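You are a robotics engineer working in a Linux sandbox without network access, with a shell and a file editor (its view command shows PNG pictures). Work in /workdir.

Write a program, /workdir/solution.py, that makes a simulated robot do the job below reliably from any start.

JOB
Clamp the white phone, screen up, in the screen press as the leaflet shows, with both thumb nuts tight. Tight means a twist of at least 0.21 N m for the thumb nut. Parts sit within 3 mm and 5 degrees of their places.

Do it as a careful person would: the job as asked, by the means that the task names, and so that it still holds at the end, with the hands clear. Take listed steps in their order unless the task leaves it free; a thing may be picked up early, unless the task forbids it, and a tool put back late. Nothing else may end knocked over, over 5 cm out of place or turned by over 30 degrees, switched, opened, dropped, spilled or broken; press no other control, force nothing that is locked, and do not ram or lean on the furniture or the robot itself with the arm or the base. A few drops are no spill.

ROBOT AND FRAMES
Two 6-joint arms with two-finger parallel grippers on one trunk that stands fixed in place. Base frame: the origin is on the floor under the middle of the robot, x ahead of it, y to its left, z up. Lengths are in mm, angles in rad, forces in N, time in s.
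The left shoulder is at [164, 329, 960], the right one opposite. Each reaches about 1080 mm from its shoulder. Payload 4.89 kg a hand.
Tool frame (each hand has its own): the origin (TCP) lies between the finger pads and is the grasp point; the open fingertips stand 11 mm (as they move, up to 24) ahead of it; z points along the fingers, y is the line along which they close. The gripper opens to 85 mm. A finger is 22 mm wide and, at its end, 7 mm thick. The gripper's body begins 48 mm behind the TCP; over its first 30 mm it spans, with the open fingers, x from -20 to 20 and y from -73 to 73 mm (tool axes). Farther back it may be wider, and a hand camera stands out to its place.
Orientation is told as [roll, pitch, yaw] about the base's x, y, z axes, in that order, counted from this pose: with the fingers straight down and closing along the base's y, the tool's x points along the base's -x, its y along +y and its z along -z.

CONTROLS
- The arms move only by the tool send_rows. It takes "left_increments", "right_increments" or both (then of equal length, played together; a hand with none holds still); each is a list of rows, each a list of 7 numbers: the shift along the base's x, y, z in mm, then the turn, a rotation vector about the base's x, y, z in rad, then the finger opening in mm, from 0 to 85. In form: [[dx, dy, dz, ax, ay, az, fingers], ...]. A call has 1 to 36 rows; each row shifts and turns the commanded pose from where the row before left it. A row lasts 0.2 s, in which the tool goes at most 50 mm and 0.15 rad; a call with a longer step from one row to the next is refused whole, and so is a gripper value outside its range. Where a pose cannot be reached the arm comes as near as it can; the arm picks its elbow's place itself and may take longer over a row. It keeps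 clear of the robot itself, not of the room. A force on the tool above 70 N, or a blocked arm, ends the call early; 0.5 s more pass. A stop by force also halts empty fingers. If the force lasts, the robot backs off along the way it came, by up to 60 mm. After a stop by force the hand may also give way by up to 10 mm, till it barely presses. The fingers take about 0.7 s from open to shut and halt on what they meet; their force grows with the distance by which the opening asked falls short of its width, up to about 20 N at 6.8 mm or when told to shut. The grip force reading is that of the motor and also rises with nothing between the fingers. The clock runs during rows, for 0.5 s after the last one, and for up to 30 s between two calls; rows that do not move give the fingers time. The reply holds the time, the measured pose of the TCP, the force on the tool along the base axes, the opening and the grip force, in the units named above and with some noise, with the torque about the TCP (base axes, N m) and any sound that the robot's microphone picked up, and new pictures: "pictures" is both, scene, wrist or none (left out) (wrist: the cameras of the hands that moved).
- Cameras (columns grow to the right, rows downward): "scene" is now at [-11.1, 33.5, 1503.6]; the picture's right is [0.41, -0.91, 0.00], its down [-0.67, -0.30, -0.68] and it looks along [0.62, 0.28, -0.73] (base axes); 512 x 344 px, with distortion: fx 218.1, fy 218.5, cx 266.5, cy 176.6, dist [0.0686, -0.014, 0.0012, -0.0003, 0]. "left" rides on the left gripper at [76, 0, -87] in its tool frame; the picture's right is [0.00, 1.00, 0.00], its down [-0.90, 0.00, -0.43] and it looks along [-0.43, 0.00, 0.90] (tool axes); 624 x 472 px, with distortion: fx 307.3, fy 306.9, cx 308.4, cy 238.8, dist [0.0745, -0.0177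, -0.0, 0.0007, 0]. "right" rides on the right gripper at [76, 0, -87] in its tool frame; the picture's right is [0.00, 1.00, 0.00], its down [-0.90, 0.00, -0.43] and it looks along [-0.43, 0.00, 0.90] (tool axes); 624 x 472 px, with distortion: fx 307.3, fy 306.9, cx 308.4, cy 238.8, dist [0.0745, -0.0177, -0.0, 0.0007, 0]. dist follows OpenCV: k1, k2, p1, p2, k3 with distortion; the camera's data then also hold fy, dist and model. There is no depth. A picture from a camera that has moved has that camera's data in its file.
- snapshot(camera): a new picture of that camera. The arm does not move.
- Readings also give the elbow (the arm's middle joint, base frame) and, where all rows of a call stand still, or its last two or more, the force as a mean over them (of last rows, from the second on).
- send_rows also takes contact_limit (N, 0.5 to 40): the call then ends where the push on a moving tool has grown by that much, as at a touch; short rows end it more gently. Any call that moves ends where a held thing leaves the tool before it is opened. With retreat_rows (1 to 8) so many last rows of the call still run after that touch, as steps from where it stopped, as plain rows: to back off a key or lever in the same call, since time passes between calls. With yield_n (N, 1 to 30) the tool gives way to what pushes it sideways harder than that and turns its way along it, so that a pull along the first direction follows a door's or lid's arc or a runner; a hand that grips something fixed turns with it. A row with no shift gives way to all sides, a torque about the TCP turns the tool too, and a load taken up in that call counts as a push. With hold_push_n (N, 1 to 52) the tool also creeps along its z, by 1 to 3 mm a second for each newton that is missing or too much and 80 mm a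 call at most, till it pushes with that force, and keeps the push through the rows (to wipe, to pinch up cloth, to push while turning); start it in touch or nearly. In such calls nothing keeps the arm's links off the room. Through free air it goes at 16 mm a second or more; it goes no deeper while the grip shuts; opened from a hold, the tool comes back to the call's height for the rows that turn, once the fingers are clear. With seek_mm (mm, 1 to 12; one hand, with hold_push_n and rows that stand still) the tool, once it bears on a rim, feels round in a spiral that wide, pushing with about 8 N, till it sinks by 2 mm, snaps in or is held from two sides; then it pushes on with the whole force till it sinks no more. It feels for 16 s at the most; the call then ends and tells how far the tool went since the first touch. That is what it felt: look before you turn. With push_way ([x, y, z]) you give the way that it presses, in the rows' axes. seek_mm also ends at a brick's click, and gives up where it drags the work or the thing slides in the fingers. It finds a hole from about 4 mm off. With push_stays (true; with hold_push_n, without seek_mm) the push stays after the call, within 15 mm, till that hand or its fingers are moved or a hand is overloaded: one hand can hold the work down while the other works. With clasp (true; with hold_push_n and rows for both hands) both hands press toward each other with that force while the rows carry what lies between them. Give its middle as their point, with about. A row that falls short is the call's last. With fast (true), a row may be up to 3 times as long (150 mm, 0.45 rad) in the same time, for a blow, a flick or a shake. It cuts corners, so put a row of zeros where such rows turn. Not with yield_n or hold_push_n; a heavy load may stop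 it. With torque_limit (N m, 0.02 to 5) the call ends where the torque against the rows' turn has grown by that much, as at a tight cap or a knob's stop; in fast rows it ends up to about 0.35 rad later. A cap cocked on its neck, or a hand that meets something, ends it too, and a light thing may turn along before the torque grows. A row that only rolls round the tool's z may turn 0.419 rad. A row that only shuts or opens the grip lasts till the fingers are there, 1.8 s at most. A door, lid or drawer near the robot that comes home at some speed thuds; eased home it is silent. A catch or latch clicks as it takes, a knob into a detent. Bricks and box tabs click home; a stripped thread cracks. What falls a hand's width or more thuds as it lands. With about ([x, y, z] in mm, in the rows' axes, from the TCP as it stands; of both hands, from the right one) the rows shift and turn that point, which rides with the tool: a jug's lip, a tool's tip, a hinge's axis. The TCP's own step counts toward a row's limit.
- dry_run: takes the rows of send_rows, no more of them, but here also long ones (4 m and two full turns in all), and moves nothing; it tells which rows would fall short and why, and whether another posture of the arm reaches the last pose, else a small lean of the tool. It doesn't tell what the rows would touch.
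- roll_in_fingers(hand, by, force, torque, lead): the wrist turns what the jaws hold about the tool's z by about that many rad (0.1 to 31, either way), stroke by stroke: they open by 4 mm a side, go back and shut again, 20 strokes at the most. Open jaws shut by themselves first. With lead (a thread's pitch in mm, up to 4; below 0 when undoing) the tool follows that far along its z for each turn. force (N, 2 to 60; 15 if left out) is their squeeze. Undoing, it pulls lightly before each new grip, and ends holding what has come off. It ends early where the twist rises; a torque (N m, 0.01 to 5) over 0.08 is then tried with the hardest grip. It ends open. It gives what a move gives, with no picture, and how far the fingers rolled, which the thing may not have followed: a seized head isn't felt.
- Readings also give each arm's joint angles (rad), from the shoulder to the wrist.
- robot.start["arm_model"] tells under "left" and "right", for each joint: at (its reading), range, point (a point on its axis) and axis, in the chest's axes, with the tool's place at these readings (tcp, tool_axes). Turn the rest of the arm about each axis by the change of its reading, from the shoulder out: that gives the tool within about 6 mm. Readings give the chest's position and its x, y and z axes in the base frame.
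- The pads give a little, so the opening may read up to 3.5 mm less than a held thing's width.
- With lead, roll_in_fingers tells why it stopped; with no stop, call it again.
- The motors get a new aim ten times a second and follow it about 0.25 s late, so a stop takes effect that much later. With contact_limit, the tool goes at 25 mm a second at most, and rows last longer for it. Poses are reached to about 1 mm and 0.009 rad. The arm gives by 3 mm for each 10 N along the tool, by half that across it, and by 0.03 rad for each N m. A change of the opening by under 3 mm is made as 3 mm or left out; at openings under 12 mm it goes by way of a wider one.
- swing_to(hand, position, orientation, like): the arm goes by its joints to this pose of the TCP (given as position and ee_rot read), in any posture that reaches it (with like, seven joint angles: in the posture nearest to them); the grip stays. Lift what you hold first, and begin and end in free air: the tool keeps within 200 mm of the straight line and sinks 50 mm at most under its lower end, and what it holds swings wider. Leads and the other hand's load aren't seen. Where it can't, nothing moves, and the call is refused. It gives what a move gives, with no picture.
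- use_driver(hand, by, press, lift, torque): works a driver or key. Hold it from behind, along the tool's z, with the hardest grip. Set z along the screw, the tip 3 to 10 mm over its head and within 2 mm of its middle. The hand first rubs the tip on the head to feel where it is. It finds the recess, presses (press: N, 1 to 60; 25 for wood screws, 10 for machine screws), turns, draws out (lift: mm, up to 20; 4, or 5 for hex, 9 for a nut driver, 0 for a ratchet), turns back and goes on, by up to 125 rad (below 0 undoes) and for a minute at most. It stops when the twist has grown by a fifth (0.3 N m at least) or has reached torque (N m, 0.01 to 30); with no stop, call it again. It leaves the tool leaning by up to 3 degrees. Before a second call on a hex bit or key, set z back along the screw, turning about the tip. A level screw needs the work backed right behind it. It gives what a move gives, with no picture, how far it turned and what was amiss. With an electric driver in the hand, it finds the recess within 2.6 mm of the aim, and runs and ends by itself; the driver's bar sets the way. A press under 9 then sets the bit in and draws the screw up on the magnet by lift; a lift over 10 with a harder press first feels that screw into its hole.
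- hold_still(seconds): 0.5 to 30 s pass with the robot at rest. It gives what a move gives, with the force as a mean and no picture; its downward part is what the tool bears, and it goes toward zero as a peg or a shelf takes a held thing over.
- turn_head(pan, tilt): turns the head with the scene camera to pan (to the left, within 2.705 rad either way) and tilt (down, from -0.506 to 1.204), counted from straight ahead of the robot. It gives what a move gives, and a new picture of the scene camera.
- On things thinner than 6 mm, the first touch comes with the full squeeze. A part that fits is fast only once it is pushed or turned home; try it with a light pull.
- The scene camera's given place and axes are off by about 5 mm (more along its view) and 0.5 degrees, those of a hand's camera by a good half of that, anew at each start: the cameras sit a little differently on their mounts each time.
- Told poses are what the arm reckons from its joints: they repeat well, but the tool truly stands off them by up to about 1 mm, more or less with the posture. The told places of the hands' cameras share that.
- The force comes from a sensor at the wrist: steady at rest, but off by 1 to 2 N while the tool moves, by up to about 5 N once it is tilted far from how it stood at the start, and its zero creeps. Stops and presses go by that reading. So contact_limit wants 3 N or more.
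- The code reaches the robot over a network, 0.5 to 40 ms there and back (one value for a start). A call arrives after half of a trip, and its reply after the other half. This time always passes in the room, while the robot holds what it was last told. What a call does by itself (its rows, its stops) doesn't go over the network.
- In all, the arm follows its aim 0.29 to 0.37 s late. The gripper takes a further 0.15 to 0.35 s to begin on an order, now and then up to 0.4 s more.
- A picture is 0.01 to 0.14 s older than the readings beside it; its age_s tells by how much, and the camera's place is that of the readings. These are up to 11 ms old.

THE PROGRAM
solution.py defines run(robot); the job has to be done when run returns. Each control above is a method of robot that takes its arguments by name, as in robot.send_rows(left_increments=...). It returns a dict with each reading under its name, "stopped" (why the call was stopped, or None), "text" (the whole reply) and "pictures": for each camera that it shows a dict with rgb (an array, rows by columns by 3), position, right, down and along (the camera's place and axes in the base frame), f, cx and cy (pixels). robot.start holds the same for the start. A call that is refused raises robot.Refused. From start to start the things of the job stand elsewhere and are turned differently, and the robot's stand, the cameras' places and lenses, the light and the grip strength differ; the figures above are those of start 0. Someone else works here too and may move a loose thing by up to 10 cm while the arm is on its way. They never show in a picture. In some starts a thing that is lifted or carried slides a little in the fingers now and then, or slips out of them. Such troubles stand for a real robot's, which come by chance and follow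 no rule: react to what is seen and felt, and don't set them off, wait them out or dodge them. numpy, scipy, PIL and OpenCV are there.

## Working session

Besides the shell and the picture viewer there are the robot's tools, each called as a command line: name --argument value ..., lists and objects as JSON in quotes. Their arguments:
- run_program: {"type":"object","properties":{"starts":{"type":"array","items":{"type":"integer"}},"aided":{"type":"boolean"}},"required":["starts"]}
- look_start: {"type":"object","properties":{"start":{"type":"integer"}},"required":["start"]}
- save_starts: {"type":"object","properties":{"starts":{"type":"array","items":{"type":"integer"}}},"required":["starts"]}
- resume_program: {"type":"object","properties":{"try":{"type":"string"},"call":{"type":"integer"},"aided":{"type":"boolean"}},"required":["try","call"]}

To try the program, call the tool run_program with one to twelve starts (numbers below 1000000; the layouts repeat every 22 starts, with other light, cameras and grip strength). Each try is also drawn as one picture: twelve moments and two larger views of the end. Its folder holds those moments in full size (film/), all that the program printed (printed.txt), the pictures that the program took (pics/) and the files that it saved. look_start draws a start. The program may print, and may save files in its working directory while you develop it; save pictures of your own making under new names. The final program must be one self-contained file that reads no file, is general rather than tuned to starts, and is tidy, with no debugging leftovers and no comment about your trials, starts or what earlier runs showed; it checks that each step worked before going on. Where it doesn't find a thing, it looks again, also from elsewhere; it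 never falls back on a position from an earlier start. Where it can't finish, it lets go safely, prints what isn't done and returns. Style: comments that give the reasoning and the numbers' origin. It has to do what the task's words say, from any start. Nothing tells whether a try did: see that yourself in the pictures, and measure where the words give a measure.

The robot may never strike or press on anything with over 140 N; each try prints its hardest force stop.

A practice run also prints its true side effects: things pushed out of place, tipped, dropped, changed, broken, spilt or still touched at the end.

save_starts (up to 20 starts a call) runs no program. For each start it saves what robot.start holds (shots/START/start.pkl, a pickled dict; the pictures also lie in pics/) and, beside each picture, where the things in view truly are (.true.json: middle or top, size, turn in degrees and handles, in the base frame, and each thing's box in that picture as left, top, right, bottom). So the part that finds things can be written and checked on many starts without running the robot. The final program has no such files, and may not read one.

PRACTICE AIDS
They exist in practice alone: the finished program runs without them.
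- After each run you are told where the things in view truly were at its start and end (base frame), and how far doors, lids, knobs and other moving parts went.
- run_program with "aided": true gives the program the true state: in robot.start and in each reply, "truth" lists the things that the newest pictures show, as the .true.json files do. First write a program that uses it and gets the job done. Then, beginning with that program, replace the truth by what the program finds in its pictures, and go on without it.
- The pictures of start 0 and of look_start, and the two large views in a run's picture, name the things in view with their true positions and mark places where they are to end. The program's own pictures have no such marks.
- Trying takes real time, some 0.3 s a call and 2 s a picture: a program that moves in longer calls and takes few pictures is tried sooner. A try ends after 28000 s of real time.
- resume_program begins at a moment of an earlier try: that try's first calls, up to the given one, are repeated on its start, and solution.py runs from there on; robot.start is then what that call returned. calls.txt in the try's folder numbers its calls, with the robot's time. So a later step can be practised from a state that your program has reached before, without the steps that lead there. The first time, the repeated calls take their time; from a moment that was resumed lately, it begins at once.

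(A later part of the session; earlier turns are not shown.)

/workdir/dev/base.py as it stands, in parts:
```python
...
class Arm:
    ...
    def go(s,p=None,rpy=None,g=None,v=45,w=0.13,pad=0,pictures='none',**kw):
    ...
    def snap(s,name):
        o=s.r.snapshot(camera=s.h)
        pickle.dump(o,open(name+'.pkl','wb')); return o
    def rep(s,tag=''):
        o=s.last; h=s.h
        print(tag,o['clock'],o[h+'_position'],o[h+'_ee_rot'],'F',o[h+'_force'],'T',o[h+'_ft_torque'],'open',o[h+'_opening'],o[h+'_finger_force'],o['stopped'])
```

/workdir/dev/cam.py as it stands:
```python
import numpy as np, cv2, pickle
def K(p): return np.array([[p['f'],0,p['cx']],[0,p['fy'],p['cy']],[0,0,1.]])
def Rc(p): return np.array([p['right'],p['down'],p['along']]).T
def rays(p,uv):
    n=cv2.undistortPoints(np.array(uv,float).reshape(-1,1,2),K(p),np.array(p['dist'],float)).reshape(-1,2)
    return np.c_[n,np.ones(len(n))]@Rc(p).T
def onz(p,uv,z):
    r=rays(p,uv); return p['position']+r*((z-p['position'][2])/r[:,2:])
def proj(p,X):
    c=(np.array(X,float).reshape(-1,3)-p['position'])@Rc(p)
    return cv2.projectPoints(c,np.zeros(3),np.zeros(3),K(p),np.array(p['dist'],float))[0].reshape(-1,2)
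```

```bash
cd /workdir; cat > dev/col.py <<'E'
import sys; sys.path.insert(0,'dev')
from cam import *
import json,collections
D=collections.defaultdict(list)
for s in range(22):
    st=pickle.load(open(f'shots/{s}/start.pkl','rb'))
    for c,p in st['pictures'].items():
        im=p['rgb']; hsv=cv2.cvtColor(im,cv2.COLOR_RGB2HSV)
        m=(abs(hsv[...,0].astype(int)-92)<9)&(hsv[...,1]>70)&(hsv[...,2]>60)
        if m.sum()<3000: continue
        tab=np.median(im[m],axis=0); D['table'].append((tab,tab))
        for t in json.load(open(f'shots/{s}/pics/000_{c}.true.json'))['things']:
            a=np.radians(t['yaw']); e=np.array([np.cos(a),np.sin(a),0]); L=t['size'][0]*0.3
            X=np.array([*t['centre'][:2],t['foot_top_z'][1]-(8 if 'plate' in t['name'] else 0)])+np.outer([-L,L],e)
            uv=np.round(proj(p,X)).astype(int)
            for u,v in uv:
                if not(0<=u<im.shape[1] and 0<=v<im.shape[0]): continue
                if c!='scene' and (v>450 or (v>280 and not 205<u<415)): continue
                D[t['name']+('S' if c=='scene' else '')].append((im[v,u].astype(float),tab))
np.set_printoptions(precision=2,suppress=True,linewidth=200)
for k,v in sorted(D.items()):
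    a=np.array([x[0] for x in v]); t=np.array([x[1] for x in v])
    hsv=cv2.cvtColor(a[None].astype(np.float32),cv2.COLOR_RGB2HSV)[0]
    n=a/t*[75,150,160]; h2=cv2.cvtColor(n[None].astype(np.float32),cv2.COLOR_RGB2HSV)[0]
    if 'red' in k: hsv[:,0]=(hsv[:,0]+180)%360-180; h2[:,0]=(h2[:,0]+180)%360-180
    q=lambda x:np.percentile(x,[3,50,97],axis=0).T.tolist()
    f=lambda x:' | '.join(' '.join(f'{y:.3g}' for y in r) for r in q(x))
    print(f'{k:16s}{len(v):3d} raw',f(hsv),'  norm',f(h2))
E
python3 dev/col.py
```

```text
bridge bar       69 raw 24.9 27.4 31.5 | 0.542 0.696 0.793 | 184 230 255   norm 30.5 34.4 53.8 | 0.39 0.637 0.745 | 142 169 193
bridge barS      44 raw 25.7 27.6 168 | 0.175 0.639 0.712 | 84.7 181 249   norm 32.1 38.5 181 | 0.207 0.559 0.661 | 65.9 161 186
cleaning tray    22 raw 0 36.7 113 | 0 0.0451 0.134 | 212 240 255   norm 121 168 198 | 0.0721 0.159 0.222 | 181 207 235
cleaning trayS   26 raw 15 43.5 225 | 0.00296 0.104 0.278 | 57.5 228 255   norm 127 159 189 | 0.0881 0.165 0.496 | 58.6 213 253
green pad        41 raw 92.4 107 116 | 0.485 0.521 0.574 | 121 158 209   norm 115 118 121 | 0.491 0.513 0.542 | 132 139 147
green padS       44 raw 101 109 149 | 0.397 0.506 0.556 | 109 144 195   norm 117 119 157 | 0.428 0.509 0.562 | 129 148 175
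leafletS          2 raw 32.9 33.4 33.9 | 0.16 0.16 0.161 | 145 168 192   norm 142 142 143 | 0.161 0.162 0.163 | 147 171 196
pressure plate   55 raw 0 55 211 | 0 0.044 0.118 | 138 189 255   norm 160 169 188 | 0.113 0.147 0.25 | 123 162 257
pressure plateS  44 raw 27.4 50.4 195 | 0.0225 0.0795 0.152 | 99.5 144 202   norm 156 163 178 | 0.121 0.154 0.263 | 118 140 171
red pad          39 raw 4.8 7.79 8.93 | 0.657 0.69 0.722 | 128 179 249   norm 7.19 9.47 10.8 | 0.585 0.633 0.667 | 120 130 136
red padS         44 raw 3.23 7.43 49.1 | 0.195 0.694 0.739 | 59 142 196   norm 5.75 9.31 115 | 0.143 0.637 0.673 | 57.2 123 137
table            66 raw 178 187 193 | 0.359 0.44 0.52 | 136 176 219   norm 187 187 187 | 0.531 0.531 0.531 | 160 160 160
thumb nut        72 raw 39.9 44.9 156 | 0.0644 0.617 0.838 | 80.7 213 255   norm 50.4 59.1 183 | 0.227 0.551 0.799 | 45.9 155 207
thumb nutS       86 raw 41.1 62.6 180 | 0.18 0.356 0.755 | 73 146 227   norm 54.3 100 186 | 0.244 0.389 0.693 | 65.3 142 204
white phone      40 raw 0 60 174 | 0.0446 0.123 0.338 | 17.2 24.5 43.8   norm 108 153 190 | 0.0896 0.155 0.215 | 15.2 22.5 33.9
white phoneS     44 raw 0 60 180 | 0.0104 0.112 0.295 | 19.3 28 50.4   norm 110 155 177 | 0.108 0.167 0.386 | 21.3 27.4 53.7
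```

```bash
cd /workdir; mkdir -p src; cat > src/v0.py <<'E'
import cv2
import numpy as np
from scipy.ndimage import gaussian_filter1d
from scipy.optimize import least_squares
from scipy.spatial import ConvexHull
from scipy.spatial.transform import Rotation

def pose(at=(0, 0, 0), turn=(0, 0, 0)):
    T = np.eye(4)
    T[:3, :3] = Rotation.from_rotvec(turn).as_matrix()
    T[:3, 3] = at
    return T
def apply(T, points):
    return np.asarray(points, float) @ T[:3, :3].T + T[:3, 3]
inv = np.linalg.inv

class Solid:
    def __init__(self, stuff, corners, traced=True):
        self.stuff, self.traced = stuff, traced
        self.corners = np.array(corners, float)
        self.planes = np.unique(ConvexHull(self.corners).equations.round(5), axis=0)

    def entry(self, eye, rays):
        """How far each ray from eye runs before it enters; inf where it misses."""
        height = self.planes[:, :3] @ eye + self.planes[:, 3]
        rate = rays @ self.planes[:, :3].T + 1e-12
        t = -height / rate
        near = np.where(rate < 0, t, 0).max(1)
        far = np.where(rate > 0, t, np.inf).min(1)
        return np.where((near < far) & (far > 0), near, np.inf)

def prism(outline, z0, z1):
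    return [(x, y, z) for x, y in outline for z in (z0, z1)]
def box(xs, ys, zs):
    return [(x, y, z) for x in xs for y in ys for z in zs]
def circle(r, x=0.0, y=0.0, n=32):
    return [(x + r * np.cos(a), y + r * np.sin(a)) for a in np.arange(n) * 2 * np.pi / n]
def rounded(a, b, r):
    return [(sx * (a - r + r * np.cos(t)), sy * (b - r + r * np.sin(t)))
            for sx in (-1, 1) for sy in (-1, 1) for t in np.linspace(0, np.pi / 2, 5)]

HUES = dict(red=(-15, 16), orange=(19, 36), yellow=(38, 85), green=(85, 140), blue=(212, 265), table=(165, 205))
def ramp(x, lo, hi):
    return np.clip((x - lo) / (hi - lo), 0, 1)

class View:
    def __init__(self, picture):
        self.rgb = picture["rgb"].astype(np.float32)
        self.K = np.array([[picture["f"], 0, picture["cx"]], [0, picture.get("fy", picture["f"]), picture["cy"]], [0, 0, 1]])
        self.dist = np.array(picture.get("dist", np.zeros(5)), float)
        axes = np.array([picture["right"], picture["down"], picture["along"]]).T
        self.told = pose(picture["position"], Rotation.from_matrix(axes).as_rotvec())
        self.T = self.told
        self.hsv = cv2.cvtColor(cv2.GaussianBlur(self.rgb, (0, 0), 0.7), cv2.COLOR_RGB2HSV)
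        self.maps = {}
    def pixels(self, c):
        z = np.maximum(c[:, 2], 1e-3)
        x, y = np.clip(c[:, 0] / z, -2, 2), np.clip(c[:, 1] / z, -2, 2)
        k1, k2, p1, p2, k3 = self.dist
        r2 = np.minimum(x * x + y * y, 3.5)
        s = 1 + r2 * (k1 + r2 * (k2 + r2 * k3))
        u = x * s + 2 * p1 * x * y + p2 * (r2 + 2 * x * x)
        v = y * s + 2 * p2 * x * y + p1 * (r2 + 2 * y * y)
        return np.stack([u, v], 1) * self.K.diagonal()[:2] + self.K[:2, 2]
    def project(self, points):
        return self.pixels(apply(inv(self.T), points))
    def rays(self, uv):
        n = cv2.undistortPoints(np.asarray(uv, float).reshape(-1, 1, 2), self.K, self.dist).reshape(-1, 2)
        return np.c_[n, np.ones(len(n))] @ self.T[:3, :3].T
    def inside(self, uv, margin=0):
        h, w = self.rgb.shape[:2]
        return (uv >= margin).all(-1) & (uv <= np.array([w, h]) - 1 - margin).all(-1)
    def likeness(self, stuff):
        if stuff not in self.maps:
            h, s, v = cv2.split(self.hsv)
            if stuff in HUES:
                lo, hi = HUES[stuff]
                off = np.abs((h - (lo + hi) / 2 + 180) % 360 - 180) - (hi - lo) / 2
                m = ramp(off, 3, -3) * ramp(s, 0.2, 0.36) * ramp(s * v, 14, 30)
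            elif stuff == "black":
                m = ramp(v, 95, 65) * ramp(s * v, 36, 20)
            else:
                m = ramp(v, 65, 95) * ramp(s, 0.32, 0.2)
            self.maps[stuff] = m.astype(np.float32)
        return self.maps[stuff]

def sample(image, uv):
    uv = uv.astype(np.float32)
    return cv2.remap(image, uv[..., 0], uv[..., 1], cv2.INTER_LINEAR, borderMode=cv2.BORDER_REPLICATE)

def first_hit(view, uv, scene):
    rays, eye = view.rays(uv), view.T[:3, 3]
    depth = np.full(len(uv), np.inf)
    stuff = np.full(len(uv), "", dtype="U8")
    for solids, T in scene:
        e, r = apply(inv(T), eye), rays @ T[:3, :3]
        for solid in solids:
            t = solid.entry(e, r)
            stuff[t < depth] = solid.stuff
            depth = np.minimum(depth, t)
    return depth, stuff

def outline(view, solid, T, step=4.0):
    M = inv(view.T) @ T
    c = apply(M, solid.corners)
    if c[:, 2].min() < 5:
        return None
    flat = c[:, :2] / c[:, 2:] * view.K[0, 0]
    ring = cv2.convexHull(flat.astype(np.float32), returnPoints=False).ravel()
    a, b = ring, np.roll(ring, -1)
    length = np.linalg.norm(flat[b] - flat[a], axis=1) + 1e-9
    ends = np.cumsum(length)
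    count = int(np.clip(ends[-1] / step, 24, 400))
    s = (np.arange(count) + 0.5) * ends[-1] / count
    i = np.searchsorted(ends, s)
    f = 1 - (ends[i] - s) / length[i]
    f = f * c[a[i], 2] / (f * c[a[i], 2] + (1 - f) * c[b[i], 2])
    run = solid.corners[b[i]] - solid.corners[a[i]]
    points = solid.corners[a[i]] + run * f[:, None]
    here = apply(M, points)
    uv = view.pixels(here)
    d = view.pixels(apply(M, points + run * 1e-3)) - uv
    normal = np.stack([d[:, 1], -d[:, 0]], 1) / (np.linalg.norm(d, axis=1, keepdims=True) + 1e-12)
    return points, uv, normal, here[:, 2]

def trace(view, solids, T, scene, reach):
    """returns points, found uv, normal, weight, stuff"""
    rims = [(s.stuff, outline(view, s, T)) for s in solids if s.traced]
    rims = [(*r, np.full(len(r[0]), stuff, dtype="U8")) for stuff, r in rims if r is not None]
    points, uv, normal, depth, stuff = (np.concatenate(x) for x in zip(*rims))
    everything = scene + [(solids, T)]
    keep = view.inside(uv, 5)
    for shift in (-3.0, -1.0, 1.0, 4.0):
        d, s = first_hit(view, uv + shift * normal, everything)
        keep &= (s == stuff) & (d > depth - 15) if shift < 0 else (s != stuff) & (d > depth - 8) & (s != "steel") & (s != "hand")
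    points, uv, normal, stuff = points[keep], uv[keep], normal[keep], stuff[keep]
    if not len(uv):
        return points, uv, normal, np.zeros(0), stuff
    s = np.arange(-reach - 4, reach + 4.01, 0.5)
    grid = uv[:, None] + s[None, :, None] * normal[:, None]
    if reach > 4:
        profile = np.zeros(grid.shape[:2])
        for name in set(stuff):
            profile[stuff == name] = -sample(view.likeness(name), grid[stuff == name])
        slope = gaussian_filter1d(profile, 4.0, axis=1, order=1, mode="nearest")
        full = 0.06
    else:
        colours = sample(view.rgb, grid)
        inner = colours[:, (s <= -2) & (s >= -3.5)].mean(1)
        way = colours[:, (s >= 2) & (s <= 3.5)].mean(1) - inner
        own = inner / (np.linalg.norm(inner, axis=1, keepdims=True) + 1e-6)
        way -= 0.9 * np.isin(stuff, list(HUES))[:, None] * own * (way * own).sum(1, keepdims=True)
        way /= np.linalg.norm(way, axis=1, keepdims=True) + 1e-6
        slope = gaussian_filter1d((colours * way[:, None]).sum(2), 1.8, axis=1, order=1, mode="nearest")
        full = 4.0
    k = np.argmax(slope * (np.abs(s) <= reach) * np.exp(-0.5 * (s / reach) ** 2), axis=1).clip(1, len(s) - 2)
    lo, top, hi = (slope[np.arange(len(k)), k + j] for j in (-1, 0, 1))
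    shift = s[k] + 0.25 * (hi - lo) / np.maximum(2 * top - lo - hi, 1e-9)
    weight = ramp(top / full, 0.3, 1) * (top >= lo) * (top >= hi)
    shift = np.where(weight > 0, shift, 0)
    return points, uv + shift[:, None] * normal, normal, weight, stuff
E
cat > dev/dims.py <<'E'
import sys; sys.path[:0]=['dev','src']
from v0 import *
import pickle
np.set_printoptions(precision=2,suppress=True,linewidth=200)
d='runs/005_start10/'
names=[f'p{i}' for i in range(13)]+['stud0','stud1']
V={n:View(pickle.load(open(d+n+'.pkl','rb'))['pictures']['right']) for n in names}
keys='Lx Ly H xi xo yi yo xs Ht ch cw'.split()
def press(D):
    Lx,Ly,H,xi,xo,yi,yo,xs,Ht,ch,cw=D
    b=0.6
    S=[Solid('blue',box((-Lx,Lx),(-Ly,Ly),(b,H-b))+box((-Lx+b,Lx-b),(-Ly+b,Ly-b),(0,H)))]
    for sx in(-1,1):
        S.append(Solid('black',box((sx*xi,sx*xo),(-yo,yo),(H,Ht-ch))+box((sx*(xi+cw),sx*xo),(-yo,yo),(Ht,))))
        for sy in(-1,1):
            S.append(Solid('black',box((sx*xs,sx*xi),(sy*yi,sy*yo),(H,Ht-ch))+box((sx*xs,sx*xi),(sy*(yi+cw),sy*yo),(Ht,))))
        S.append(Solid('steel',prism(circle(4.5,sx*90,n=12),H,75),False))
    return S
def hand(g):
    tip=11
    S=[Solid('hand',box((-22,22),(-40,40),(-80,-46)))]
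    for s in(-1,1):
        S.append(Solid('hand',box((-13,13),(s*(g/2-2),s*(g/2+10)),(tip+2,))+box((-15,15),(s*(g/2-2),s*(g/2+24)),(tip-45,))))
        S.append(Solid('hand',box((-21,21),(s*(g/2),s*80),(tip-32,))+box((-21,21),(s*10,s*80),(-60,))))
    return S
MOUNT=np.eye(4); MOUNT[:3,:3]=np.array([[0,1,0],[-.9027,0,-.4302],[-.4302,0,.9027]]).T; MOUNT[:3,3]=[76.4,0,-87]
D=np.array([112,48,12,67,71,31,35,45.5,41,4,2.])
x=np.array([0.6,-.4,8.4,-.004,.003,.005, 868,-215,740,0,0,np.pi/2])
for reach in (10,6,3,3,2,2):
    S=press(D); T=pose(x[6:9],x[9:12]); obs=[]
    for n,v in V.items():
        v.T=v.told@pose(x[:3],x[3:6])
        sc=[(hand(85),v.told@inv(MOUNT))]
        for i,s in enumerate(S):
            if not s.traced: continue
            others=[(S[:i]+S[i+1:],T)]
            P,uv,nr,w,st=trace(v,[s],T,sc+others,reach)
            if not len(P): continue
            # barycentric on nearest corner pair
            C=s.corners; best=np.full(len(P),1e9); W=np.zeros((len(P),len(C)))
            for a in range(len(C)):
                for b in range(a):
                    e=C[b]-C[a]; t=np.clip((P-C[a])@e/(e@e),0,1); r=np.linalg.norm(C[a]+t[:,None]*e-P,axis=1)
                    m=r<best-1e-6; best[m]=r[m]; W[m]=0; W[m,a]=1-t[m]; W[m,b]=t[m]
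            obs.append((n,i,W,uv,nr,w))
    def res(p,split=False):
        S=press(p[12:]); T=pose(p[6:9],p[9:12]); E=pose(p[:3],p[3:6])
        M={n:inv(v.told@E)@T for n,v in V.items()}
        r=[((V[n].pixels(apply(M[n],W@S[i].corners))-uv)*nr).sum(1)*w for n,i,W,uv,nr,w in obs]
        return r if split else np.concatenate(r+[(p[12:]-D)*0.5])
    r=least_squares(res,np.r_[x,D],loss='cauchy',f_scale=max(.4,reach/6),x_scale='jac',max_nfev=15)
    x,D=r.x[:12],r.x[12:]
    print(reach,x[:3],np.degrees(x[3:6]),x[6:9],np.degrees(x[9:]),dict(zip(keys,D.round(2).tolist())),np.median(np.abs(r.fun)).round(2),len(r.fun))
S=press(D); T=pose(x[6:9],x[9:12])
for n,v in V.items():
    v.T=v.told@pose(x[:3],x[3:6])
    P,uv,nr,w,st=trace(v,S,T,[(hand(85),v.told@inv(MOUNT))],2)
    f=lambda p:((v.project(apply(T@pose(p[:3],p[3:]),P))-uv)*nr).sum(1)*w
    r=least_squares(f,np.zeros(6),loss='cauchy',f_scale=.4,x_scale='jac')
    print(n,len(P),r.x[:3],np.degrees(r.x[3:]),np.median(np.abs(f(np.zeros(6)))).round(2),np.median(np.abs(r.fun)).round(2))
    v.T=T@inv(T@pose(r.x[:3],r.x[3:]))@v.T
pickle.dump((x,D,{n:v.T for n,v in V.items()}),open('dev/dims.pkl','wb'))
E
time python3 dev/dims.py
```

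```text
10 [ 0.83 -1.05  8.49] [-0.38  0.16  0.2 ] [ 867.75 -215.26  741.76] [-0.26 -0.09 90.07] {'Lx': 111.6, 'Ly': 47.5, 'H': 10.01, 'xi': 66.17, 'xo': 71.48, 'yi': 30.2, 'yo': 35.18, 'xs': 46.44, 'Ht': 38.59, 'ch': 3.05, 'cw': 1.85} 0.3 5015
6 [ 0.73 -1.02  8.51] [-0.38  0.18  0.22] [ 867.76 -215.27  741.58] [-0.19 -0.06 90.06] {'Lx': 111.59, 'Ly': 47.51, 'H': 10.2, 'xi': 66.24, 'xo': 71.49, 'yi': 30.18, 'yo': 35.23, 'xs': 46.47, 'Ht': 38.77, 'ch': 2.79, 'cw': 2.07} 0.24 4947
3 [ 0.58 -0.98  8.42] [-0.35  0.23  0.2 ] [ 867.74 -215.13  741.26] [-0.07  0.03 90.09] {'Lx': 111.66, 'Ly': 47.6, 'H': 10.62, 'xi': 66.68, 'xo': 71.61, 'yi': 30.43, 'yo': 35.33, 'xs': 46.08, 'Ht': 39.71, 'ch': 2.7, 'cw': 2.42} 0.13 4955
3 [ 0.58 -0.99  8.4 ] [-0.35  0.23  0.2 ] [ 867.73 -215.13  741.11] [-0.07  0.05 90.08] {'Lx': 111.64, 'Ly': 47.6, 'H': 10.82, 'xi': 66.66, 'xo': 71.63, 'yi': 30.43, 'yo': 35.35, 'xs': 46.07, 'Ht': 39.9, 'ch': 2.87, 'cw': 2.31} 0.13 4990
2 [ 0.57 -1.01  8.42] [-0.35  0.24  0.2 ] [ 867.71 -215.13  740.98] [-0.05  0.06 90.08] {'Lx': 111.64, 'Ly': 47.61, 'H': 10.94, 'xi': 66.67, 'xo': 71.62, 'yi': 30.43, 'yo': 35.35, 'xs': 46.07, 'Ht': 40.01, 'ch': 2.79, 'cw': 2.43} 0.09 4986
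2 [ 0.57 -1.01  8.41] [-0.35  0.24  0.2 ] [ 867.71 -215.13  741.02] [-0.05  0.06 90.08] {'Lx': 111.64, 'Ly': 47.62, 'H': 10.9, 'xi': 66.66, 'xo': 71.62, 'yi': 30.43, 'yo': 35.35, 'xs': 46.08, 'Ht': 39.97, 'ch': 2.86, 'cw': 2.34} 0.09 4988
p0 398 [-0.04 -0.31  0.23] [-0.12 -0.1   0.  ] 0.19 0.07
p1 374 [ 0.02  0.1  -0.05] [ 0.01  0.02 -0.  ] 0.07 0.06
p2 290 [ 0.32 -0.38 -0.16] [-0.06  0.02  0.07] 0.02 0.01
p3 333 [ 0.07 -0.1  -0.21] [ 0.02  0.06 -0.03] 0.09 0.06
p4 322 [ 0.2  -0.09 -0.31] [-0.05 -0.04 -0.  ] 0.11 0.07
p5 323 [-0.18 -0.04  0.19] [ 0.02  0.06 -0.03] 0.1 0.06
p6 327 [ 0.04 -0.    0.11] [-0.   -0.04  0.01] 0.1 0.08
p7 359 [-0.08  0.12 -0.15] [-0.01 -0.11  0.01] 0.14 0.06
p8 398 [ 0.02 -0.04 -0.06] [-0.04 -0.01  0.01] 0.07 0.06
p9 332 [0.1  0.29 0.19] [ 0.04 -0.05  0.08] 0.07 0.05
p10 322 [-0.01  0.15  0.27] [0.1  0.04 0.01] 0.08 0.05
p11 312 [-0.06  0.2   0.36] [ 0.01 -0.1  -0.01] 0.12 0.16
p12 267 [-0.07 -0.06 -0.08] [-0.09 -0.12  0.05] 0.09 0.08
stud0 302 [-0.01 -0.03  0.11] [0.08 0.1  0.05] 0.06 0.08
stud1 315 [-0.03  0.09  0.09] [ 0.07  0.02 -0.06] 0.1 0.09
real	0m12.321s
user	0m16.198s
sys	0m0.325s
```

```bash
cd /workdir; cat > dev/dims2.py <<'E'
import sys; sys.path[:0]=['dev','src']
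from v0 import *
import pickle,glob
np.set_printoptions(precision=2,suppress=True,linewidth=200)
d='runs/005_start10/'
V={f[len(d):-4]:View(pickle.load(open(f,'rb'))['pictures']['right']) for f in glob.glob(d+'*.pkl')}
x,D,TT=pickle.load(open('dev/dims.pkl','rb'))
for n,v in V.items(): v.T=TT.get(n,v.told@pose(x[:3],x[3:6]))
src=open('dev/dims.py').read(); exec(src[src.index('def press'):src.index('D=np.array')])
TP=pose(x[6:9],x[9:12]); PS=[s for s in press(D) if s.traced]
def fit(label,make,D0,at,yaw,names,scene=[],reaches=(6,3,2,2),prior=0.5):
    keys=list(D0); D=np.array(list(D0.values()),float); x=np.array([*at[:2],yaw],float)
    for reach in reaches:
        S=make(*D); T=pose([*x[:2],at[2]],[0,0,x[2]]); obs=[]
        for n in names:
            v=V[n]; sc=[(hand(85),v.told@inv(MOUNT))]+scene
            for i,s in enumerate(S):
                if not s.traced or outline(v,s,T) is None: continue
                P,uv,nr,w,st=trace(v,[s],T,sc+[(S[:i]+S[i+1:],T)],reach)
                if not len(P): continue
                C=s.corners; c=apply(inv(v.T)@T,C); ring=cv2.convexHull((c[:,:2]/c[:,2:]*v.K[0,0]).astype(np.float32),returnPoints=False).ravel()
                best=np.full(len(P),1e9); W=np.zeros((len(P),len(C)))
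                for a,b in zip(ring,np.roll(ring,-1)):
                    e=C[b]-C[a]; t=np.clip((P-C[a])@e/(e@e),0,1); r=np.linalg.norm(C[a]+t[:,None]*e-P,axis=1)
                    m=r<best-1e-6; best[m]=r[m]; W[m]=0; W[m,a]=1-t[m]; W[m,b]=t[m]
                obs.append((n,i,W,uv,nr,w))
        def res(p):
            S=make(*p[3:]); T=pose([*p[:2],at[2]],[0,0,p[2]])
            return np.concatenate([((V[n].project(apply(T,W@S[i].corners))-uv)*nr).sum(1)*w for n,i,W,uv,nr,w in obs]+[(p[3:]-D)*prior])
        r=least_squares(res,np.r_[x,D],loss='cauchy',f_scale=max(.4,reach/6),x_scale='jac',max_nfev=15)
        x,D=r.x[:3],r.x[3:]
    print(label,x[:2],np.degrees(x[2]).round(2),dict(zip(keys,D.round(2).tolist())),np.median(np.abs(r.fun[r.fun!=0])).round(2),(r.fun!=0).sum())
    return x
pn=list(TT)
def base(Lx,Ly,H,b,z0):
    c=b*0.29
    return [Solid('blue',prism(rounded(Lx,Ly,b),z0+b,H-b)+prism(rounded(Lx-c,Ly-c,b),z0+c,H-c)+prism(rounded(Lx-b,Ly-b,b),z0,H))]
fit('base',base,dict(Lx=112,Ly=48,H=12,b=1.5,z0=0),[867.7,-215.1,740],np.pi/2,pn,[(press(D)[1:],TP)],(3,2,2))
for y in(-305.1,-125.1):
    fit('stud',lambda r,top,c:[Solid('grey',prism(circle(r),53.5,top-c)+prism(circle(r-c),top-c,top)),Solid('steel',prism(circle(4),12,56),False)],dict(r=4,top=74,c=.8),[867.7,y,740],0,pn,[(PS,TP)],(3,2,2))
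A=['p0','p1','p4','p5','p7','p12','stud0','phone1','phone0','bar0','bar1','nut0','nut1','plate0','plate1','p8','p11','p6','p9','p10']
rad=np.radians
fit('green',lambda a,b,r,h,z0:[Solid('green',prism(rounded(a,b,r),z0,h))],dict(a=66,b=30,r=7,h=8,z0=0),[882,-21,740],rad(-29),A,[(PS,TP)])
fit('red',lambda a,b,r,h,z0:[Solid('red',prism(rounded(a,b,r),z0,h))],dict(a=66,b=30,r=7,h=8,z0=0),[821,-446,740],rad(-87),A,[(PS,TP)])
fit('phone screen',lambda a,b,r,h:[Solid('black',prism(rounded(a,b,r),h-.05,h))],dict(a=64,b=28,r=6,h=9),[753,-9,740],rad(-92),A,[(PS,TP)])
fit('phone body',lambda a,b,r,h,z0:[Solid('grey',prism(rounded(a,b,r),z0,h))],dict(a=66,b=30,r=7,h=9,z0=0),[753,-9,740],rad(-92),A,[(PS,TP)],(3,2,2))
fit('plate',lambda a,b,r,h:[Solid('grey',prism(rounded(a,b,r),h-.05,h))],dict(a=66,b=30,r=7,h=8),[715,-312,740],rad(-173),A,[(PS,TP)])
fit('boss',lambda r,h:[Solid('grey',prism(circle(r),h-.05,h))],dict(r=16,h=16),[715,-312,740],rad(-173),['plate0','plate1','nut1','bar0','bar1'],[],(4,3,2,2))
fit('bar',lambda a,b,h,z0,s,r:[Solid('orange',box((-a,a),(-b,b),(z0,h)))]+[Solid('black',prism(circle(r,k*s),h,h+.05)) for k in(-1,1)],dict(a=106,b=12,h=10,z0=0,s=90,r=5),[678,-140,740],rad(90),A,[(PS,TP)])
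for c in([752,-158,740],[627,-176,740]):
    fit('nut',lambda R,h,z0,r:[Solid('yellow',prism(circle(R),z0,h)),Solid('black',prism(circle(r),h,h+.05))],dict(R=14.4,h=15,z0=5,r=4),c,0,A,[(PS,TP)])
    fit('nut top',lambda R,h,r:[Solid('yellow',prism(circle(R),h-.05,h)),Solid('black',prism(circle(r),h,h+.05))],dict(R=14.4,h=15,r=4),c,0,A,[(PS,TP)])
def crop(n,X,w,s):
    u,v=V[n].project([X])[0].astype(int); im=V[n].rgb[v-w:v+w,u-w:u+w][::-1,::-1,::-1]
    return cv2.resize((255*(im/255.)**0.75).astype(np.uint8),(s,s),interpolation=cv2.INTER_CUBIC)
cv2.imwrite('view/a.png',np.hstack([crop('nut1',[627,-176,748],42,380),crop('nut0',[752,-158,750],42,380),crop('bar0',[678,-50,748],42,380),crop('phone1',[730,-65,748],42,380)]))
E
time python3 dev/dims2.py
```

```text
base [ 867.73 -215.14] 90.09 {'Lx': 111.76, 'Ly': 47.79, 'H': 11.6, 'b': 0.74, 'z0': 0.96} 0.11 1900
stud [ 867.87 -305.09] 2.24 {'r': 3.98, 'top': 73.79, 'c': 2.0} 0.24 169
stud [ 867.54 -124.94] 15.33 {'r': 3.88, 'top': 73.28, 'c': 1.68} 0.17 194
green [881.22 -21.11] -28.87 {'a': 65.88, 'b': 29.67, 'r': 6.03, 'h': 7.61, 'z0': 0.46} 0.15 834
red [ 820.42 -446.31] -87.15 {'a': 65.84, 'b': 29.67, 'r': 6.07, 'h': 8.27, 'z0': 0.94} 0.14 473
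phone screen [752.59  -9.11] -91.64 {'a': 64.06, 'b': 27.77, 'r': 4.88, 'h': 9.53} 0.17 834
phone body [753.3   -8.42] -91.73 {'a': 65.44, 'b': 29.28, 'r': 6.44, 'h': 7.92, 'z0': -1.65} 0.24 573
plate [ 714.63 -311.75] -172.65 {'a': 65.71, 'b': 29.6, 'r': 5.71, 'h': 7.58} 0.21 1035
boss [ 714.61 -311.6 ] -172.71 {'r': 15.58, 'h': 15.55} 0.23 118
bar [ 677.68 -140.13] 89.66 {'a': 105.82, 'b': 11.85, 'h': 9.84, 'z0': 0.17, 's': 90.03, 'r': 4.76} 0.14 1223
nut [ 751.83 -157.89] 0.44 {'R': 14.61, 'h': 15.0, 'z0': 4.9, 'r': 4.11} 0.16 576
nut top [ 751.84 -157.9 ] -1.33 {'R': 14.75, 'h': 14.95, 'r': 4.1} 0.17 598
nut [ 627.01 -176.7 ] -3.48 {'R': 14.72, 'h': 15.01, 'z0': 5.25, 'r': 4.17} 0.17 281
nut top [ 627.   -176.64] -0.03 {'R': 14.83, 'h': 14.97, 'r': 4.18} 0.17 263
real	0m12.904s
user	0m13.964s
sys	0m0.408s
```

View /workdir/view/a.png

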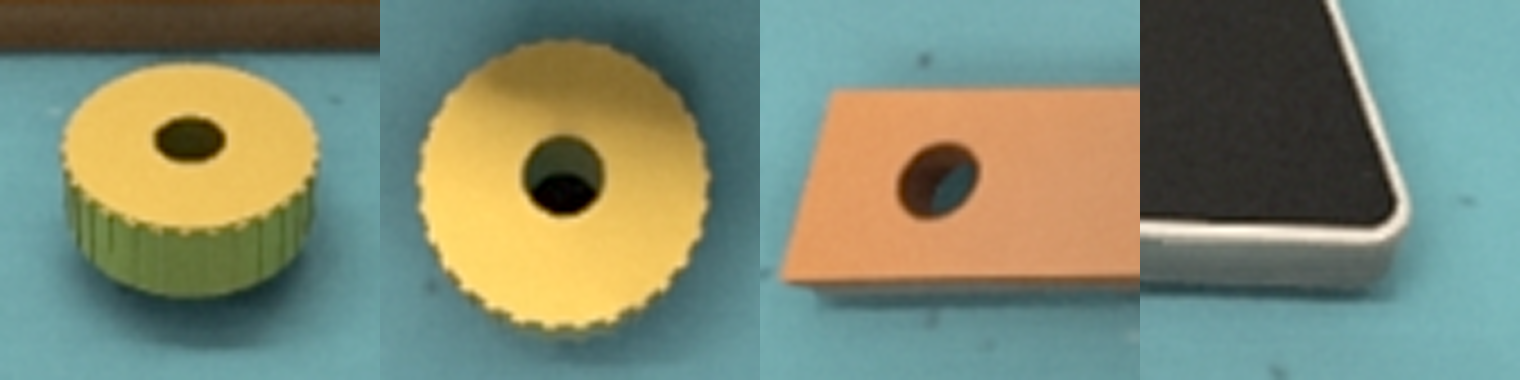

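```bash
cd /workdir; sed -i 's/o=s.r.snapshot(camera=s.h)/o=dict(s.last); o["pictures"]=s.r.snapshot(camera=s.h)["pictures"]/' dev/base.py; cat dev/base.py > solution.py; cat >> solution.py <<'E'
def run(robot):
    a=Arm(robot,'right'); b=Arm(robot,'left')
    b.go([450,450,1100])
    T={}
    for t in robot.start['truth']: T.setdefault(t['name'],[]).append(t)
    a.go([680,-430,800],[0,0,0])
    tips=[]
    for g in (0,24,45,60,72,85):
        a.go([680,-430,775],g=g,pad=6)
        o=a.go([680,-430,745],v=1,contact_limit=4); a.rep(f'touch {g}')
        o=a.last=robot.hold_still(seconds=0.6); a.rep('  held')
        tips.append(o['right_position'][2]-740+0.3*o['right_force'][2])
        a.go([680,-430,775])
    print(tips)
    tip=lambda g:np.interp(g,(0,24,45,60,72,85),tips)
    C=np.array([867.7,-215.1]); z=752
    a.go([680,-430,870])
    for k,(n,w,h) in enumerate([('green pad',60,8),('white phone',60,9.5),('red pad',60,8),('pressure plate',60,16),('bridge bar',24,10)]):
        t=T[n][0]; yaw=np.radians((t['yaw']+100)%180-100); c=t['centre']
        if k==0: c=[881.2,-21.1]
        a.go([c[0],c[1],860],[0,0,yaw],g=85,pad=3); a.snap(f'look{k}')
        a.go([c[0],c[1],790],g=w+16,pad=3)
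        a.go([c[0],c[1],741.2+tip(w)],v=10,pad=2); a.rep('down')
        a.go(g=0,pad=2); a.rep('shut'); a.snap(f'shut{k}')
        a.go([c[0],c[1],860],v=20,pad=3); a.rep('up'); a.snap(f'held{k}')
        py=np.pi/2*np.sign(yaw)
        a.go([*C,860],[0,0,py],v=25)
        a.go([*C,(788 if k<4 else 819)+1.2+tip(w)],v=15,pad=3); a.rep('hover'); a.snap(f'hover{k}')
        o=a.go([*C,z+1.2+tip(w)-2],v=2,contact_limit=6); a.rep('placed'); print([l for l in o['text'].split('\n') if 'sound' in l])
        a.snap(f'placed{k}')
        a.go(g=w+14,pad=1); a.go([*C,860],v=20,pad=2); a.go(g=85,pad=1); o=a.snap(f'after{k}')
        z+=h
E
```

```text
(no output)
```

run_program --starts '[10]' --aided true

```text
start 10: the program ran to its end; ended at 178 s after 112 calls; force stops 0; side effects: none; picture: runs/006_start10/film.png
truly, at the start (base frame, mm): green pad middle [882.0, -21.0, 744.0], turned -29.0 degrees; white phone middle [753.0, -9.0, 745.0], turned -92.0 degrees; red pad middle [821.0, -446.0, 744.0], turned -87.0 degrees; pressure plate middle [715.0, -312.0, 748.0], turned -173.0 degrees; bridge bar middle [678.0, -140.0, 745.0], turned 90.0 degrees; thumb nut middle [752.0, -158.0, 747.0], turned 54.0 degrees; thumb nut middle [627.0, -176.0, 747.0], turned 81.0 degrees; leaflet middle [1033.0, -331.0, 873.0], turned -103.0 degrees
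truly, at the end (base frame, mm): green pad middle [868.0, -215.0, 756.0], turned -90.0 degrees; white phone middle [868.0, -215.0, 765.0], turned -90.0 degrees; red pad middle [821.0, -446.0, 744.0], turned -87.0 degrees; pressure plate middle [868.0, -215.0, 777.0], turned -91.0 degrees; bridge bar middle [869.0, -215.0, 790.0], turned 90.0 degrees; thumb nut middle [752.0, -158.0, 747.0], turned 54.0 degrees; thumb nut middle [627.0, -176.0, 747.0], turned 81.0 degrees; leaflet middle [1033.0, -331.0, 873.0], turned -103.0 degrees; cleaning tray middle [800.0, 185.0, 754.0], turned -90.0 degrees
0.8, 4.3] T [0.03, 0.02, 0.01] open 59.2 22.3 None
[]
STOP stopped in row 2 (right hand): the arm was blocked; the commanded pose is now the measured one
STOP stopped in row 7 (right hand): the arm was blocked (forearm on something outside); the commanded pose is now the measured one
down 112.0 [823.5, -425.6, 813.4] [0.011, -0.007, -1.504] F [0.1, -0.6, 0.4] T [0.05, 0.02, 0.03] open 76.3 0.0 stopped in row 7 (right hand): the arm was blocked (forearm on something outside); the commanded pose is now the measured one
shut 114.0 [823.6, -425.4, 813.6] [0.011, -0.007, -1.504] F [0.2, -0.9, 0.3] T [0.1, 0.03, 0.01] open 0.0 17.9 None
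up 115.9 [819.6, -437.0, 854.3] [0.002, -0.005, -1.494] F [-0.2, -0.2, -0.4] T [0.0, -0.03, -0.03] open 0.0 17.8 None
hover 120.6 [868.0, -214.9, 808.4] [0.003, -0.003, -1.573] F [-0.1, -0.4, 0.1] T [0.04, -0.02, 0.02] open 0.0 17.7 None
STOP stopped in row 11 (right hand): the force on the tool changed by as much as was asked; the commanded pose now lies on the row's line, as far along as the tool got
placed 123.4 [868.0, -215.0, 793.4] [0.003, -0.002, -1.573] F [-0.2, -0.1, 1.3] T [0.0, 0.02, 0.03] open 0.0 17.8 stopped in row 11 (right hand): the force on the tool changed by as much as was asked; the commanded pose now lies on the row's line, as far along as the tool got
[]
down 135.9 [715.1, -311.2, 760.8] [0.0, 0.001, 0.122] F [0.0, -0.8, 0.4] T [0.07, 0.02, 0.01] open 76.3 0.1 None
shut 138.1 [715.1, -311.3, 760.8] [0.0, 0.001, 0.122] F [0.8, -0.8, 1.7] T [0.06, 0.03, -0.02] open 59.2 21.6 None
up 140.3 [714.7, -311.8, 859.8] [0.0, 0.001, 0.122] F [-0.1, -0.3, -1.9] T [0.02, -0.02, -0.02] open 59.2 21.7 None
hover 145.6 [867.7, -214.3, 807.5] [-0.005, 0.004, 1.573] F [-0.1, -0.2, -1.0] T [0.0, -0.03, 0.02] open 59.2 21.8 None
placed 147.7 [868.0, -214.2, 795.5] [-0.005, 0.004, 1.573] F [0.1, -0.3, -1.2] T [0.01, 0.04, 0.01] open 59.2 21.7 None
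[]
down 161.9 [677.3, -139.2, 764.7] [0.0, 0.005, -1.566] F [-0.4, -0.2, 0.5] T [0.01, -0.07, 0.0] open 40.0 0.0 None
shut 163.6 [677.3, -139.2, 764.8] [0.002, 0.005, -1.567] F [-0.1, -0.1, 1.0] T [-0.05, -0.04, 0.0] open 24.0 21.8 None
up 165.8 [677.6, -139.0, 859.3] [0.0, 0.005, -1.566] F [-0.5, -0.1, -1.5] T [0.01, -0.08, 0.0] open 24.0 21.9 None
hover 169.9 [867.4, -214.1, 843.5] [0.0, 0.005, -1.565] F [-0.1, -0.4, -1.1] T [0.05, 0.02, 0.02] open 24.0 21.9 None
placed 173.3 [867.5, -214.3, 815.7] [0.0, 0.005, -1.565] F [0.2, 0.1, -0.4] T [-0.04, 0.01, 0.03] open 24.0 21.8 None
[]
```

```bash
cd /workdir; cut -c1-150 runs/006_start10/printed.txt | grep -v '^STOP stopped in row.*force on' | head -32; tail -3 runs/006_start10/calls.txt | cut -c1-200
```

```text
touch 0 9.3 [679.8, -430.3, 763.8] [0.0, 0.0, 0.0] F [0.1, -0.5, 0.8] T [0.05, -0.02, 0.03] open 0.0 17.3 stopped in row 14 (right hand): the force on
  held 10.4 [679.8, -430.3, 763.8] [-0.002, 0.0, 0.0] F [0.3, -0.4, 0.5] T [0.03, 0.02, 0.02] open 0.0 17.7 None
touch 24 17.1 [680.2, -429.4, 764.0] [-0.002, 0.0, 0.0] F [0.2, 0.1, 0.3] T [-0.02, 0.01, 0.0] open 24.0 0.0 stopped in row 14 (right hand): the force
  held 18.2 [680.2, -429.4, 764.0] [-0.002, 0.0, 0.0] F [0.1, 0.1, 0.4] T [-0.03, 0.02, 0.0] open 24.0 0.0 None
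touch 45 25.2 [679.9, -430.3, 761.7] [0.0, 0.0, 0.0] F [0.3, -0.4, 0.9] T [0.07, 0.08, 0.0] open 44.9 0.1 stopped in row 16 (right hand): the force on
  held 26.4 [679.9, -430.3, 761.7] [-0.002, 0.0, 0.0] F [0.4, -0.6, 0.5] T [0.08, 0.07, 0.01] open 44.9 0.0 None
touch 60 34.0 [679.7, -430.6, 758.9] [-0.002, 0.0, 0.0] F [0.4, -0.4, 0.8] T [0.05, 0.05, -0.01] open 60.0 0.1 stopped in row 19 (right hand): the for
  held 35.1 [679.7, -430.6, 758.9] [-0.002, -0.002, 0.0] F [0.1, -0.2, 0.9] T [0.01, 0.03, 0.01] open 60.0 0.1 None
touch 72 43.2 [680.6, -430.0, 755.7] [-0.002, -0.002, 0.0] F [0.4, -0.2, 1.5] T [0.0, 0.09, 0.0] open 72.1 0.3 stopped in row 22 (right hand): the for
  held 44.3 [680.6, -429.9, 755.8] [-0.002, -0.002, 0.0] F [0.1, -0.1, 0.9] T [0.0, 0.06, 0.01] open 72.1 0.0 None
touch 85 53.4 [680.0, -429.7, 750.9] [0.0, -0.002, 0.0] F [-0.7, -0.4, 1.1] T [0.05, -0.05, 0.01] open 85.2 0.8 stopped in row 27 (right hand): the fo
  held 54.5 [680.0, -429.7, 750.9] [-0.002, -0.002, 0.0] F [-0.6, -0.2, 0.7] T [0.03, -0.03, 0.02] open 85.2 0.1 None
[23.949999999999953, 24.12, 21.850000000000044, 19.169999999999977, 16.069999999999954, 11.109999999999978]
down 63.4 [881.1, -20.8, 760.2] [-0.003, 0.002, -0.51] F [0.4, -0.3, 0.9] T [0.02, 0.07, 0.0] open 76.0 0.0 None
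shut 65.2 [881.2, -20.6, 760.9] [-0.001, 0.002, -0.51] F [0.0, -0.8, 0.6] T [0.08, 0.02, 0.0] open 57.1 21.0 None
up 67.5 [881.1, -20.4, 859.8] [-0.003, 0.002, -0.51] F [-0.1, -0.3, -0.5] T [0.04, 0.0, 0.01] open 57.1 21.6 None
hover 72.0 [867.9, -214.9, 808.2] [-0.002, 0.0, -1.571] F [-0.1, -0.5, -0.2] T [0.06, -0.02, 0.01] open 57.1 21.6 None
placed 76.4 [867.9, -214.9, 772.7] [0.0, 0.002, -1.571] F [-1.5, -1.8, 4.7] T [0.08, -0.03, -0.02] open 57.6 21.8 None
[]
down 87.5 [753.2, -8.5, 760.1] [0.0, 0.002, -1.608] F [-0.2, -0.5, 0.4] T [0.06, -0.01, 0.03] open 76.3 0.1 None
shut 89.9 [753.1, -8.6, 760.2] [0.0, 0.002, -1.608] F [-0.4, -0.5, 0.3] T [0.16, -0.11, 0.03] open 59.2 21.7 None
up 92.2 [752.7, -8.8, 859.6] [0.0, 0.002, -1.609] F [0.0, -0.3, -1.3] T [0.03, 0.0, -0.03] open 59.2 21.9 None
hover 96.9 [867.5, -214.9, 807.9] [0.002, -0.004, -1.573] F [0.2, -0.4, -0.9] T [0.06, 0.03, 0.02] open 59.2 21.6 None
placed 100.6 [867.9, -214.8, 779.9] [0.0, 0.002, -1.571] F [-1.2, -0.8, 4.3] T [0.03, 0.02, 0.01] open 59.2 22.3 None
[]
STOP stopped in row 2 (right hand): the arm was blocked; the commanded pose is now the measured one
STOP stopped in row 7 (right hand): the arm was blocked (forearm on something outside); the commanded pose is now the measured one
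down 112.0 [823.5, -425.6, 813.4] [0.011, -0.007, -1.504] F [0.1, -0.6, 0.4] T [0.05, 0.02, 0.03] open 76.3 0.0 stopped in row 7 (right hand): the arm
shut 114.0 [823.6, -425.4, 813.6] [0.011, -0.007, -1.504] F [0.2, -0.9, 0.3] T [0.1, 0.03, 0.01] open 0.0 17.9 None
up 115.9 [819.6, -437.0, 854.3] [0.002, -0.005, -1.494] F [-0.2, -0.2, -0.4] T [0.0, -0.03, -0.03] open 0.0 17.8 None
hover 120.6 [868.0, -214.9, 808.4] [0.003, -0.003, -1.573] F [-0.1, -0.4, 0.1] T [0.04, -0.02, 0.02] open 0.0 17.7 None
placed 123.4 [868.0, -215.0, 793.4] [0.003, -0.002, -1.573] F [-0.2, -0.1, 1.3] T [0.0, 0.02, 0.03] open 0.0 17.8 stopped in row 11 (right hand): the 
110 176.4 s send_rows
111 178.1 s send_rows
112 178.1 s snapshot
```

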